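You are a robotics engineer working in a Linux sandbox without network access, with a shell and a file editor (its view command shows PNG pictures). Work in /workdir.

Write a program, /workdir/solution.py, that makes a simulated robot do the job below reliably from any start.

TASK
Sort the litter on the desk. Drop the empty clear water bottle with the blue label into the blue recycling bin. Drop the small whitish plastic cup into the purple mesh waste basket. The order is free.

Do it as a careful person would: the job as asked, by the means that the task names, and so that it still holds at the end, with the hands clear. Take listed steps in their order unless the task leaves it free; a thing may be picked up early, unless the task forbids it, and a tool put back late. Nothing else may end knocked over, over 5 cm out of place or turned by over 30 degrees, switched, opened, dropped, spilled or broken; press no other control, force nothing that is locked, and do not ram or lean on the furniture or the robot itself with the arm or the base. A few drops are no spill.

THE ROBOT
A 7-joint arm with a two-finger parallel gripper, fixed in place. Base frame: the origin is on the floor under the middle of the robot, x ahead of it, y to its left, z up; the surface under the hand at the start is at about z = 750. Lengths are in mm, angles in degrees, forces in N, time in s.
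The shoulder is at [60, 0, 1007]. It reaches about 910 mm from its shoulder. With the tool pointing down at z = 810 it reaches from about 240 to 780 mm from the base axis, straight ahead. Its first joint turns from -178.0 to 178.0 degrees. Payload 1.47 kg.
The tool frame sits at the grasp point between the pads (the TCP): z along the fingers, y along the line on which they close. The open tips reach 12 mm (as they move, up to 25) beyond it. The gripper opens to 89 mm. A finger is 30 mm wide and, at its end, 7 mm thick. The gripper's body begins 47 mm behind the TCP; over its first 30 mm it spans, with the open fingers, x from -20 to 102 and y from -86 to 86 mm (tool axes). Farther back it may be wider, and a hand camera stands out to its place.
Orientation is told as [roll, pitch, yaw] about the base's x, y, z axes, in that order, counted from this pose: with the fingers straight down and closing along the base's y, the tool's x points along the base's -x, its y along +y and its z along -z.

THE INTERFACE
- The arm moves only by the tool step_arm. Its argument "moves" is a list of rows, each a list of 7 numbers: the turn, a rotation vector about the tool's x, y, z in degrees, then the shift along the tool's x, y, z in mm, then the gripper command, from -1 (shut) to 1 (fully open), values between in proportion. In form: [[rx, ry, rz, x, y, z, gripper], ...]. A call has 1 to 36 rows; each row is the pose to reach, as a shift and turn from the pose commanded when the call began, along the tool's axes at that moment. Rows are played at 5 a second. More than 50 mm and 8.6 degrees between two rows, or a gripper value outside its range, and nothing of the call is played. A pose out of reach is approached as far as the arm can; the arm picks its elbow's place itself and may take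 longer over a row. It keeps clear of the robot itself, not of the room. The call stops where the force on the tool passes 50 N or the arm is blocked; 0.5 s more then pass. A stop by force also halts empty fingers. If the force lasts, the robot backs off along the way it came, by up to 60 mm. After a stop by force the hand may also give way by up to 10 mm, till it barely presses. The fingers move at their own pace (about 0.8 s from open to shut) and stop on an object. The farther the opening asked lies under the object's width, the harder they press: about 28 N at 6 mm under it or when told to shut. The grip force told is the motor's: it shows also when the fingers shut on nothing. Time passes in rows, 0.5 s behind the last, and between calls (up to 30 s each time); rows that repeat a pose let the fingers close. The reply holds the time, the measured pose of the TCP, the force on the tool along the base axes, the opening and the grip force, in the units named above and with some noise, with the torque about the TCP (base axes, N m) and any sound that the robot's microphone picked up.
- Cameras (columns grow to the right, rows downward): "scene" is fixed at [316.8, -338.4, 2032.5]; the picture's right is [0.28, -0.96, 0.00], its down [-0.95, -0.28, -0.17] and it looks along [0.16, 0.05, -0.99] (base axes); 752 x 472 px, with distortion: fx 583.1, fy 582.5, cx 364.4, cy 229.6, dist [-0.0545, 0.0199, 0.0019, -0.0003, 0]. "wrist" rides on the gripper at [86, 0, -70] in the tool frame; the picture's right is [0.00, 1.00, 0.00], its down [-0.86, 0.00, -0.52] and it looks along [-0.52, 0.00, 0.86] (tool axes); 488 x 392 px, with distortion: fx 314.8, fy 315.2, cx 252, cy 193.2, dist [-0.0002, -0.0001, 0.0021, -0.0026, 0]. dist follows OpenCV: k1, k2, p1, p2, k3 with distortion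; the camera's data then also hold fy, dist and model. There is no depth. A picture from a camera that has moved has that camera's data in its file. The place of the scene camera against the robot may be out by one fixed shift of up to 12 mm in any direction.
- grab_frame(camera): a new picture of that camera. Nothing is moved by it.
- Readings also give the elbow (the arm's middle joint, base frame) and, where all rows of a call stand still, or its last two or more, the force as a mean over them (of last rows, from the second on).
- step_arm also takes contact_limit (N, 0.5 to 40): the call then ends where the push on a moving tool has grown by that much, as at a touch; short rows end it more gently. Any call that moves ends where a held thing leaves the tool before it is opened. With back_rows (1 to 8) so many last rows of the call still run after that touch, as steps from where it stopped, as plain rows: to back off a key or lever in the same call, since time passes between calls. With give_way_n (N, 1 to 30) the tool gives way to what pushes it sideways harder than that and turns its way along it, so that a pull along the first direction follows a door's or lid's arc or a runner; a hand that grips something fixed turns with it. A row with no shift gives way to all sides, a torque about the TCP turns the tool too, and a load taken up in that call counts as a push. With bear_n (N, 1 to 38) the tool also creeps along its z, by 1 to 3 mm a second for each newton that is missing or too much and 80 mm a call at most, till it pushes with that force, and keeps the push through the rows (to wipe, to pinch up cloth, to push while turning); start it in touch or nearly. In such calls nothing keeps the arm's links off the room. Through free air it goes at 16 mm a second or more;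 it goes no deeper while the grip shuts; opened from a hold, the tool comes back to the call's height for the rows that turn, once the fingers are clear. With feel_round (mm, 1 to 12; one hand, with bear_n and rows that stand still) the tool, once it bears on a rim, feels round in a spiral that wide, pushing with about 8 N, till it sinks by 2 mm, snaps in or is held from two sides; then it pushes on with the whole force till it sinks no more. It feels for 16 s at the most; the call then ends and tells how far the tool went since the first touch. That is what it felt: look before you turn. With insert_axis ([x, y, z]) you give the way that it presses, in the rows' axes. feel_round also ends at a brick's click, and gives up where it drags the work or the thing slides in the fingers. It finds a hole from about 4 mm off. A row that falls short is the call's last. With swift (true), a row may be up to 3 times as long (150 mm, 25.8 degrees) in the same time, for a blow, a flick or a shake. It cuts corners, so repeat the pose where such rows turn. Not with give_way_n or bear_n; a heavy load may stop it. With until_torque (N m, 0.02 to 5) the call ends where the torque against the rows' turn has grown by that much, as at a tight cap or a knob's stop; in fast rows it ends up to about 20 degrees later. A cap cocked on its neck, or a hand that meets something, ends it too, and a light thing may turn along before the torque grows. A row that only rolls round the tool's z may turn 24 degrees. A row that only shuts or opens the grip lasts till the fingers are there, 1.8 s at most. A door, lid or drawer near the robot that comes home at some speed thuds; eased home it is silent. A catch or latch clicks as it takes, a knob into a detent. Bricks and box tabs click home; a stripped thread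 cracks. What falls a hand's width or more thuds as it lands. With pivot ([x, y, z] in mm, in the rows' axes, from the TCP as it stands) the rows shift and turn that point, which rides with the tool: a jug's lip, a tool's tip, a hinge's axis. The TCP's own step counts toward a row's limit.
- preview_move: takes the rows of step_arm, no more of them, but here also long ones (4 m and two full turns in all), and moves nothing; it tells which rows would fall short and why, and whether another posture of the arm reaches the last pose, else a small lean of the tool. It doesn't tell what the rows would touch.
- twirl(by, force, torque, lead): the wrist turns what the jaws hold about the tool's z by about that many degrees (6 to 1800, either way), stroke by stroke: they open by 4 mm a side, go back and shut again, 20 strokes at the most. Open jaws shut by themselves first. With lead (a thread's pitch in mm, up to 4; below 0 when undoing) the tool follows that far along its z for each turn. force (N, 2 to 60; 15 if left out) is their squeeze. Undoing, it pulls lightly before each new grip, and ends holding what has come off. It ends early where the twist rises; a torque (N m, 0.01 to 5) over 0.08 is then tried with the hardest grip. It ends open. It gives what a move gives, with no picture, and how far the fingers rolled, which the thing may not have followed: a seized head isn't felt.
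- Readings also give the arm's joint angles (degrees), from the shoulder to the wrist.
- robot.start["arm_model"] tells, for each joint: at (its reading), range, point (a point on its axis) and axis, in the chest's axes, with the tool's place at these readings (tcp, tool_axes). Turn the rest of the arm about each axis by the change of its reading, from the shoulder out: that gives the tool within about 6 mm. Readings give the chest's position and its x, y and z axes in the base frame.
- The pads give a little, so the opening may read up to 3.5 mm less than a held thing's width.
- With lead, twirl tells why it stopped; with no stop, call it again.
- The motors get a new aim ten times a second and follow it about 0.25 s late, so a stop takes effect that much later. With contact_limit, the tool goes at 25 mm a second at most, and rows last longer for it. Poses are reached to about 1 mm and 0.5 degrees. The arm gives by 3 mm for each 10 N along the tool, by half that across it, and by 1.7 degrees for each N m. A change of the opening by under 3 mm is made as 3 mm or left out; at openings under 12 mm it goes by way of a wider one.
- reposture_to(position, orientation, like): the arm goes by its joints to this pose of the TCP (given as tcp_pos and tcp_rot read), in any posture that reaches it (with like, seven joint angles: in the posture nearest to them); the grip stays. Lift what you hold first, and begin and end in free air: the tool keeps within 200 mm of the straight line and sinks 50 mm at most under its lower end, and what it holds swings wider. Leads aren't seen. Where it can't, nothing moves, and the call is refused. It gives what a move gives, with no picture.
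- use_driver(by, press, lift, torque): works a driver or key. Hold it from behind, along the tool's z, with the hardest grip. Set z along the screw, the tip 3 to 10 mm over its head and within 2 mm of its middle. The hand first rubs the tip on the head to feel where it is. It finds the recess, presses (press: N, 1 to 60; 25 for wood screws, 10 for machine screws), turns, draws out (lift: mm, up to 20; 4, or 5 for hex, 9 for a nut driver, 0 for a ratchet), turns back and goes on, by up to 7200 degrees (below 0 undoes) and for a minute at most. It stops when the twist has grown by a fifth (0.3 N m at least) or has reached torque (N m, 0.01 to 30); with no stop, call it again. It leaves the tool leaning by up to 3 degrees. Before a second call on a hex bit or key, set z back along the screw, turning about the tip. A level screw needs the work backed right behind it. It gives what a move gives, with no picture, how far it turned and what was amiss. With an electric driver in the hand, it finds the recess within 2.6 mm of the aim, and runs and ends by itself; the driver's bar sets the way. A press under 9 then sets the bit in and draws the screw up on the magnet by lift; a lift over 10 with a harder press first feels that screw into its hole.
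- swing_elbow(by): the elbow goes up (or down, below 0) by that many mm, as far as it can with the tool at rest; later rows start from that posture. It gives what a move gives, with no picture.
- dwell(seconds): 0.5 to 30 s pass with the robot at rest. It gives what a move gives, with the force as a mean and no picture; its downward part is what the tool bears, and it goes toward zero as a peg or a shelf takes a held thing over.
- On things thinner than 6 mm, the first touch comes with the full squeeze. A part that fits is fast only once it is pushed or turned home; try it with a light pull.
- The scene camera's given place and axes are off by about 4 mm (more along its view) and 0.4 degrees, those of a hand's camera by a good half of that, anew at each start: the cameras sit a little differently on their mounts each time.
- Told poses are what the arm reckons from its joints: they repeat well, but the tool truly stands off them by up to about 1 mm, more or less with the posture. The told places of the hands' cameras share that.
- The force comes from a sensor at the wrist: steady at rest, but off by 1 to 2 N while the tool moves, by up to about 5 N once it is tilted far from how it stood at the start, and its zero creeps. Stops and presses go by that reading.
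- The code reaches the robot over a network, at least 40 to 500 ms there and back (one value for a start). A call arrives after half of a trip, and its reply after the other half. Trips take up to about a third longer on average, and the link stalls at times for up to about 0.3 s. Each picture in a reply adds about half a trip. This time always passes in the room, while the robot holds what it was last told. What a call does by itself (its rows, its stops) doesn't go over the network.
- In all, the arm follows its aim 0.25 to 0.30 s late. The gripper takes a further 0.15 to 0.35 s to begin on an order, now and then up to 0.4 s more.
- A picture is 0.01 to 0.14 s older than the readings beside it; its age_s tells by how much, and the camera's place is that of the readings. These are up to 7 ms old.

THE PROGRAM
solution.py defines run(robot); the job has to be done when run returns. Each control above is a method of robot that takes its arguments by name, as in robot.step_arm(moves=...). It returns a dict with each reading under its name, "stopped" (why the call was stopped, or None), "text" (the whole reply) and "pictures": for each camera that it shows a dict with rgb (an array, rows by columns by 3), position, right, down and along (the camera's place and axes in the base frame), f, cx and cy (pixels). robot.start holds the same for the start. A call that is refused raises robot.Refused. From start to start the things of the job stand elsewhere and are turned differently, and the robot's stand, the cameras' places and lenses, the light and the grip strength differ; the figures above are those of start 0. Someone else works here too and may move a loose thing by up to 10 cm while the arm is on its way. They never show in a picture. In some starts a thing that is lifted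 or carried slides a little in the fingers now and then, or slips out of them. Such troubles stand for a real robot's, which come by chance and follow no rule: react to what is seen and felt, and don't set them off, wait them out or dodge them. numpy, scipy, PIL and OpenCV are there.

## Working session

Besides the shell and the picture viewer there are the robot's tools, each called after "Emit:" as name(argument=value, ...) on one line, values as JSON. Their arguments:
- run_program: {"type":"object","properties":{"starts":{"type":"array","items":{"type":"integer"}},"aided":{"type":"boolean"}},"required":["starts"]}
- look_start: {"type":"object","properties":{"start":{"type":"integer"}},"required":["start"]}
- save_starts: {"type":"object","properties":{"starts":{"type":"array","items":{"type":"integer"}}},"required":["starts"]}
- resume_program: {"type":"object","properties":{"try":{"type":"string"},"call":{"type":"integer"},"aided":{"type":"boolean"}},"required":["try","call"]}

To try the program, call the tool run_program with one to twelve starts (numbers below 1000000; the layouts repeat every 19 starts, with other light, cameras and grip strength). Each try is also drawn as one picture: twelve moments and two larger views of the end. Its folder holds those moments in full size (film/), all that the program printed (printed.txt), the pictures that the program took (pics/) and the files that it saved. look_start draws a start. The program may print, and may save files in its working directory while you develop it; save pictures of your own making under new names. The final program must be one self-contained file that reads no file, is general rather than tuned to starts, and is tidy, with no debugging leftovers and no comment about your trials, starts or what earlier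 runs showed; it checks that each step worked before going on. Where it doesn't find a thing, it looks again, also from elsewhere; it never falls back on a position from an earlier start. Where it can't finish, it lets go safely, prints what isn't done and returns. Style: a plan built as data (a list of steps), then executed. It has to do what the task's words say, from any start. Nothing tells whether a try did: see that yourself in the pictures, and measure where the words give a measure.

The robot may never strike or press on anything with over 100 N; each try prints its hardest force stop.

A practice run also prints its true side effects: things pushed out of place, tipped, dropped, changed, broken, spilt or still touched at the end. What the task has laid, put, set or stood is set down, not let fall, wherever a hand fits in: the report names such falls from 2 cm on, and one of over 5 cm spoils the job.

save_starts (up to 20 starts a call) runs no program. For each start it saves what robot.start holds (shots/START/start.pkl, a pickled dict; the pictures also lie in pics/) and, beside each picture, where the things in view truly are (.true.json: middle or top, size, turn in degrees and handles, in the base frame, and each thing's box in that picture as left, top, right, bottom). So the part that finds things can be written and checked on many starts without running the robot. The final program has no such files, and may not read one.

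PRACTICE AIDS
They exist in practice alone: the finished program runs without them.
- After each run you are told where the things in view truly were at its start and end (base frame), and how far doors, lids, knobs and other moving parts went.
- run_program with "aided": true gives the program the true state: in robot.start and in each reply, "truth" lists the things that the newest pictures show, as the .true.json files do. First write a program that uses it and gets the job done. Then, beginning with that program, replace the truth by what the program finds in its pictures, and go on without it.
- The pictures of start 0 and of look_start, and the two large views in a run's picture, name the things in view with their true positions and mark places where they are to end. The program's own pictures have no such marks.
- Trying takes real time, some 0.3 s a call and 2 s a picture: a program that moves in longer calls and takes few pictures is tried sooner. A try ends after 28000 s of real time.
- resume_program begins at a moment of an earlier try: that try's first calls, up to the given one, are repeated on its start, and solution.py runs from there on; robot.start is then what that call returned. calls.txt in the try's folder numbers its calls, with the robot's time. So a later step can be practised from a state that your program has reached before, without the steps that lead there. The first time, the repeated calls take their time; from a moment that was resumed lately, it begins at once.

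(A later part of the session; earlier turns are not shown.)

```bash
cd /workdir; cat dev/src/6*.py dev/src/7*.py dev/src/9_dev.py dev/src/drop_test.py
```

```text
# ---------------------------------------------------------------- the actions

# Rounds of viewpoints, as (distance from the shoulder, azimuth, height, lean).
SWEEPS = (((420, -48, 1300, 48), (420, -15, 1300, 42), (420, 20, 1300, 42),
           (370, 35, 1150, 25), (370, 0, 1150, 25), (370, -35, 1150, 25)),
          ((560, -42, 1230, 45), (560, -12, 1230, 42), (560, 15, 1230, 42), (520, 42, 1200, 35),
           (400, 50, 1140, 25), (400, 17, 1140, 25), (400, -17, 1140, 25), (400, -50, 1140, 25)))
SWIVELS = (-35.0, 0.0, 35.0)


class Sorter:
    """The actions of the job. Each raises Setback unless it has worked."""

    def __init__(self, robot):
        self.arm = Arm(robot)
        self.white = None          # the desk's colour in the wrist camera
        self.bodies = {}           # what stands on the desk, by kind
        self.surveyed = None       # the views of the last survey, and the things found in them
        self.backdrops = {}        # by kind of litter: the desk as it was without it
        self.overview = {}         # the containers as the scene camera last showed them
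        self.loose = [BOTTLE, CUP]  # litter that is not yet known to be put away
        self.ruled_out = []        # sightings that did not bear a closer look
        self.grip = None
        self.way_in = None         # the poses high over, just off and at the grasp

    def others(self, kind):
        return [body for body in self.bodies.values() if body.kind is not kind]

    def search(self, kind, views):
        return Search(kind, views, self.others(kind), self.backdrops.get(kind))

    def view(self):
        picture, covers = self.arm.photograph("wrist")
        return View(picture, self.white, covers)

    def sweep(self, viewpoints):
        shots = []
        for viewpoint in viewpoints:
            self.arm.swing_to(cartesian((*viewpoint, 0, 0)))
            shots.append(self.arm.photograph("wrist"))
        if self.white is None:
            self.white = desk_colour([picture for picture, _ in shots])
        return [View(picture, self.white, covers) for picture, covers in shots]

    def survey(self, kinds, needed):
        """Look over the desk, and again from other viewpoints if a needed thing is missing."""
        views = []
        for viewpoints in SWEEPS:
            views += self.sweep(viewpoints)
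            self.bodies = {}
            for kind in kinds:
                body = self.search(kind, views).best(DESK_AREA, 4.0, self.ruled_out)
                if body is not None:
                    self.bodies[kind] = body
            missing = [kind.name for kind in needed if kind not in self.bodies]
            if not missing:
                self.surveyed, self.overview = (views, list(self.bodies.values())), {}
                self.follow_containers()
                return
        self.ruled_out = []
        raise Setback(f"the {missing[0]} is nowhere to be seen")

    def follow_containers(self):
        """Shift each container by as much as the scene camera shows it to have moved."""
        picture, covers = self.arm.photograph("scene")
        view = View(picture, desk_colour([picture]), covers)
        for kind in CONTAINERS:
            known = self.bodies[kind]
            seen = Search(kind, [view]).best(area_round(known), 4.0)
            if seen is not None:
                shift = seen.origin - self.overview.setdefault(kind, seen).origin
                if np.linalg.norm(shift) > 15:
                    self.bodies[kind], self.overview[kind] = replace(known, origin=known.origin + shift), seen

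    def look_down_on(self, body, height, short=40.0):
        radius, azimuth = cylindrical(body.origin)[:2]
        radius = max(radius - short, 300)
        lean = min((radius - 260) / 5, 30)
        self.arm.swing_to(at_height(cartesian((radius, azimuth, 0, lean, 0, 0)), height))

    def watch(self, kind, rests=None):
        """Find a thing again near its last place, until two pictures agree that it lies still."""
        area, last = area_round(self.bodies[kind]), None
        for _ in range(6):
            body = self.search(kind, [self.view()]).best(area, 3.0, rests=rests)
            if body is not None and last is not None and body.gap(last) < 5:
                self.bodies[kind] = body
                return body
            last = body
        raise Setback(f"lost sight of the {kind.name}")

    def find(self, litter, container):
        """Find the litter, both containers and whatever other litter is still about."""
        self.arm.let_go(FULL_OPEN)
        self.survey((*CONTAINERS, *self.loose), needed=(*CONTAINERS, litter))

    def approach(self, litter, container):
        """Look at the litter from above, choose a grasp and stop just short of it."""
        self.arm.let_go(FULL_OPEN)
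        self.look_down_on(self.bodies[litter], SAFE_HEIGHT)
        self.ruled_out.append(self.bodies[litter].origin)
        body = self.watch(litter)
        self.ruled_out.pop()
        self.backdrops.setdefault(litter, Search(litter, *self.surveyed))
        self.follow_containers()
        self.grip, poses, cost = grasps(body)
        swivel = np.repeat(SWIVELS, len(poses))
        poses, cost = np.tile(poses, (len(SWIVELS), 1)), np.tile(cost, len(SWIVELS))
        near = standing_off(poses)
        route = np.stack([at_height(near, SAFE_HEIGHT), near, poses])
        joints = self.arm.model.postures(route[0], swivel)
        room = self.arm.model.room(route, joints, hand_points(self.grip.opening), self.others(litter))
        best = choose(room, cost + 0.1 * np.abs(swivel), f"take the {litter.name}")
        self.way_in = route[:, best]
        self.arm.swing_to(self.way_in[0], joints[best])
        self.arm.move(self.way_in[1])

    def grasp(self, litter, container):
        """Correct the grasp by a close look, feel the way down to it and close until it is firm."""
        planned = self.bodies[litter]
        body = self.watch(litter, [planned.rest])
        if body.gap(planned) > 20:
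            raise Setback(f"the {litter.name} has moved")
        self.grip, poses, _ = grasps(body)
        change = np.abs(poses - self.way_in[2]).sum(1)
        here, joints = self.arm.starts(len(poses))
        route = np.stack([here, standing_off(poses), poses])
        room = self.arm.model.room(route, joints, hand_points(self.grip.opening), self.others(litter))
        best = choose(np.where(change < 70, room, -np.inf), 2 * change, f"take the {litter.name}")
        self.way_in[1:] = route[1:, best]
        self.arm.opening = self.grip.opening
        self.arm.move(self.way_in[1])
        self.arm.move(self.way_in[2], pace=20.0, contact_limit=4.0)
        for opening in self.grip.squeeze:
            self.arm.set_opening(opening)
            if self.arm.reading["finger_force"] >= self.grip.firm and self.arm.reading["gripper_width"] > 3.5:
                self.arm.load = (body.surface() - self.arm.pose[:3]) @ self.arm.frame
                return
        raise Setback("the fingers closed on nothing")

    def lift(self, litter, container):
        """Go back out the way the hand came in."""
        self.arm.move(self.way_in[1], pace=15.0)
        self.arm.move(self.way_in[0], pace=30.0)

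    def way_to_drop(self, litter, container):
        """The poses that lead from here, over the rims, down into the container's mouth."""
        poses, gap, cost = drops(self.bodies[container], self.arm.load)
        here, joints = self.arm.starts(len(poses))
        over = clear_of_rims(poses, self.arm.load)
        raised = at_height(here, np.maximum(over[:, 2], clear_of_rims(here, self.arm.load)[:, 2]))
        route = np.stack([here, raised, over, poses])
        carried = np.vstack([hand_points(FULL_OPEN), self.arm.load])
        room = self.arm.model.room(route, joints, carried, self.others(litter))
        return route[1:, choose(np.minimum(room, gap), cost, f"reach into the {container.name}")]

    def carry(self, litter, container):
        """Take the litter to above its container."""
        self.follow_containers()
        raised, over, _ = self.way_to_drop(litter, container)
        for pose in (raised, over):
            self.arm.move(pose, pace=30.0)

    def release(self, litter, container):
        """See that the container is still there, lower the litter into its mouth and let go."""
        self.follow_containers()
        _, over, inside = self.way_to_drop(litter, container)
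        self.arm.move(over, pace=30.0)
        self.arm.move(inside, pace=20.0, contact_limit=5.0)
        self.arm.let_go(FULL_OPEN)
        self.arm.move(over)

    def confirm(self, litter, container):
        """See the litter lying in its container."""
        self.arm.let_go(FULL_OPEN)
        for height, short in ((1170, 40), (1230, 90)):
            self.look_down_on(self.bodies[container], height, short)
            if holds_something(self.bodies[container], self.view()):
                self.loose.remove(litter)
                return
        raise Setback(f"the {litter.name} is not in the {container.name}")

    def back_off(self):
        """After a setback: free the fingers unless they hold something, and go up."""
        if self.arm.load is None and self.grip is not None:
            self.arm.let_go(max(self.arm.opening, self.grip.opening))
        self.arm.rise()

    def put_back(self):
        """Set a held thing down where it was taken from."""
        if self.arm.load is not None:
            self.arm.swing_to(self.way_in[0])
            self.arm.move(self.way_in[1], pace=30.0)
            with suppress(Setback):  # touching the desk early is as good as arriving
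                self.arm.move(self.way_in[2], pace=20.0, contact_limit=4.0)
            self.arm.let_go(self.grip.opening)
            self.arm.move(self.way_in[1])


# ---------------------------------------------------------------- the plan

CHORES = ((CUP, BASKET), (BOTTLE, BIN))
# Each action, with the one to go back to if it fails with the hand empty.
ROUTINE = ((Sorter.find, Sorter.find), (Sorter.approach, Sorter.find), (Sorter.grasp, Sorter.approach),
           (Sorter.lift, Sorter.find), (Sorter.carry, Sorter.confirm), (Sorter.release, Sorter.confirm),
           (Sorter.confirm, Sorter.find))
MOST_SETBACKS = 9


@dataclass(frozen=True)
class Step:
    action: Callable
    fallback: Callable
    litter: Kind
    container: Kind


def make_plan():
    return [Step(action, fallback, litter, container)
            for litter, container in CHORES for action, fallback in ROUTINE]


def attempt(robot, action, *arguments):
    """Do an action; tell what went wrong, or None."""
    try:
        action(*arguments)
    except (Setback, robot.Refused) as trouble:
        return str(trouble)
    return None


def execute(robot, sorter, plan):
    """Work through the plan, going back after a setback and giving a chore up after too many."""
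    setbacks = {step.litter: 0 for step in plan}
    index = 0
    while index < len(plan):
        step = plan[index]
        trouble = attempt(robot, step.action, sorter, step.litter, step.container)
        if trouble is None:
            index += 1
            continue
        print(f"{step.action.__name__} ({step.litter.name}): {trouble}")
        setbacks[step.litter] += 1
        attempt(robot, sorter.back_off)
        chore = {other.action: place for place, other in enumerate(plan) if other.litter is step.litter}
        if setbacks[step.litter] > MOST_SETBACKS:
            attempt(robot, sorter.put_back)
            index = max(chore.values()) + 1
        else:
            index = chore[step.fallback if sorter.arm.load is None else Sorter.carry]


def run(robot):
    sorter = Sorter(robot)
    execute(robot, sorter, make_plan())
    attempt(robot, sorter.arm.swing_to, cartesian((380, 0, 1280, 25, 0, 0)))
    for litter, container in CHORES:
        state = "NOT DONE: could not get the" if litter in sorter.loose else "Done: dropped the"
        print(f"{state} {litter.name} into the {container.name}.")


# ======== practice wrapper
import pickle as _pk, time as _time
_LOG = open('log.txt', 'w')
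def log(*a): print(*a, file=_LOG, flush=True)
_STD = ('clock','tcp_pos','tcp_rot','contact_force','torque','gripper_width','finger_force','joint angles','elbow','chest position','chest axes','mean force',"joints allow a turn about the tool's z of")
class _Spy:
    def __init__(s, robot): s.r = robot; s.start = robot.start; s.Refused = robot.Refused; s.n = 0; s.T = {t['name']: t for t in robot.start.get('truth', [])}; s.shots = []; s.last = robot.start
    def __getattr__(s, name):
        def call(**kw):
            s.n += 1
            try: rep = getattr(s.r, name)(**kw)
            except s.Refused as e: log(s.n, name, 'REFUSED', e); raise
            for t in rep.get('truth', []): s.T[t['name']] = t
            if name == 'grab_frame':
                s.shots.append(dict(n=s.n, cam=kw['camera'], tag=_TAG[0], pic=rep['pictures'][kw['camera']], T=dict(s.T), reading={k: v for k, v in s.last.items() if k not in ('pictures', 'truth')}, load=_S[0].arm.load))
            else:
                s.last = rep
                log(s.n, name[:4], rep['clock'], np.round(rep['tcp_pos']).astype(int).tolist(), 'J', np.round(rep['joint angles']).astype(int).tolist(), 'F', rep['contact_force'], 'w', rep['gripper_width'], 'f', rep['finger_force'], *[l for l in rep['text'].split('\n') if l.split(':')[0] not in _STD])
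            return rep
        return call
_TAG = ['']; _S = [None]; _SPY = [None]
_NAME = {CUP: 'plastic cup', BOTTLE: 'empty water bottle', BIN: 'recycling bin', BASKET: 'waste basket'}
_br = Search.best_resting
def _best_resting(self, rest, *a):
    t0 = _time.process_time(); fit, b = _br(self, rest, *a); t = _SPY[0].T.get(_NAME[self.kind]); err = ''
    if t and b is not None: err = 'err %s tilt %s' % ((b.origin - (30 * b.axis if self.kind is BOTTLE else 0) - t['centre'])[:2].round().tolist(), t['tilt'])
    log('    see', self.kind.name, rest[1], len(self.views), 'fit %.2f' % fit, b and (b.origin[:2].round().tolist(), round(np.degrees(np.arctan2(b.axis[1], b.axis[0])))), err, '%.1fs' % (_time.process_time() - t0))
    return fit, b
Search.best_resting = _best_resting
_ch = choose
def choose(room, cost, purpose):
    log('    choose', purpose, len(room), 'max room %.0f' % room.max()); k = _ch(room, cost, purpose); log('    CHOSE', purpose, 'room %.0f cost %.0f' % (room[k], cost[k])); return k
_at = attempt
def attempt(robot, action, *a):
    if _S[0] is None: _S[0] = a[0]
    _TAG[0] = action.__name__; log('==', action.__name__); r = _at(robot, action, *a)
    if r: log('SETBACK', action.__name__, r, *[(t['centre'], t['yaw'], t['tilt']) for t in [_SPY[0].T.get(_NAME[a[1]])] if t] if len(a) > 1 else '')
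    if action.__name__ == 'approach' and not r: log('    way', _S[0].way_in.round().tolist())
    return r
_run = run
def run(robot):
    _SPY[0] = _Spy(robot)
    try: _run(_SPY[0])
    finally: _pk.dump(dict(shots=_SPY[0].shots, white=_S[0].white), open('shots.pkl', 'wb'))

# ======== injected drops
MOST_SETBACKS = 14
_drops = {CUP: [70, 130, 200, 260], BOTTLE: [130, 260]}
_lift = Sorter.lift
def lift(self, litter, container):
    if not _drops[litter]: return _lift(self, litter, container)
    h = _drops[litter].pop(0); self.arm.move(self.way_in[1], pace=15.0)
    g = self.way_in[1].copy()
    if litter is CUP: g[:2] = 480, 60
    self.arm.move(at_height(g, max(self.way_in[2][2] + h, 900 if litter is CUP else 0)), pace=30.0); p = _SPY[0].T[_NAME[litter]]
    self.arm.let_go(self.arm.reading['gripper_width'] + 6); self.arm.reading = self.arm.robot.dwell(seconds=4); self.arm.robot.grab_frame(camera='scene'); q = _SPY[0].T[_NAME[litter]]
    log('DROP', litter.name, h, p['centre'], p['tilt'], '->', q['centre'], q['tilt'], 'dist %.0f' % np.linalg.norm(np.subtract(q['centre'], p['centre'])[:2]))
    raise Setback('injected')
ROUTINE = tuple((lift if a is _lift else a, b) for a, b in ROUTINE)
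```

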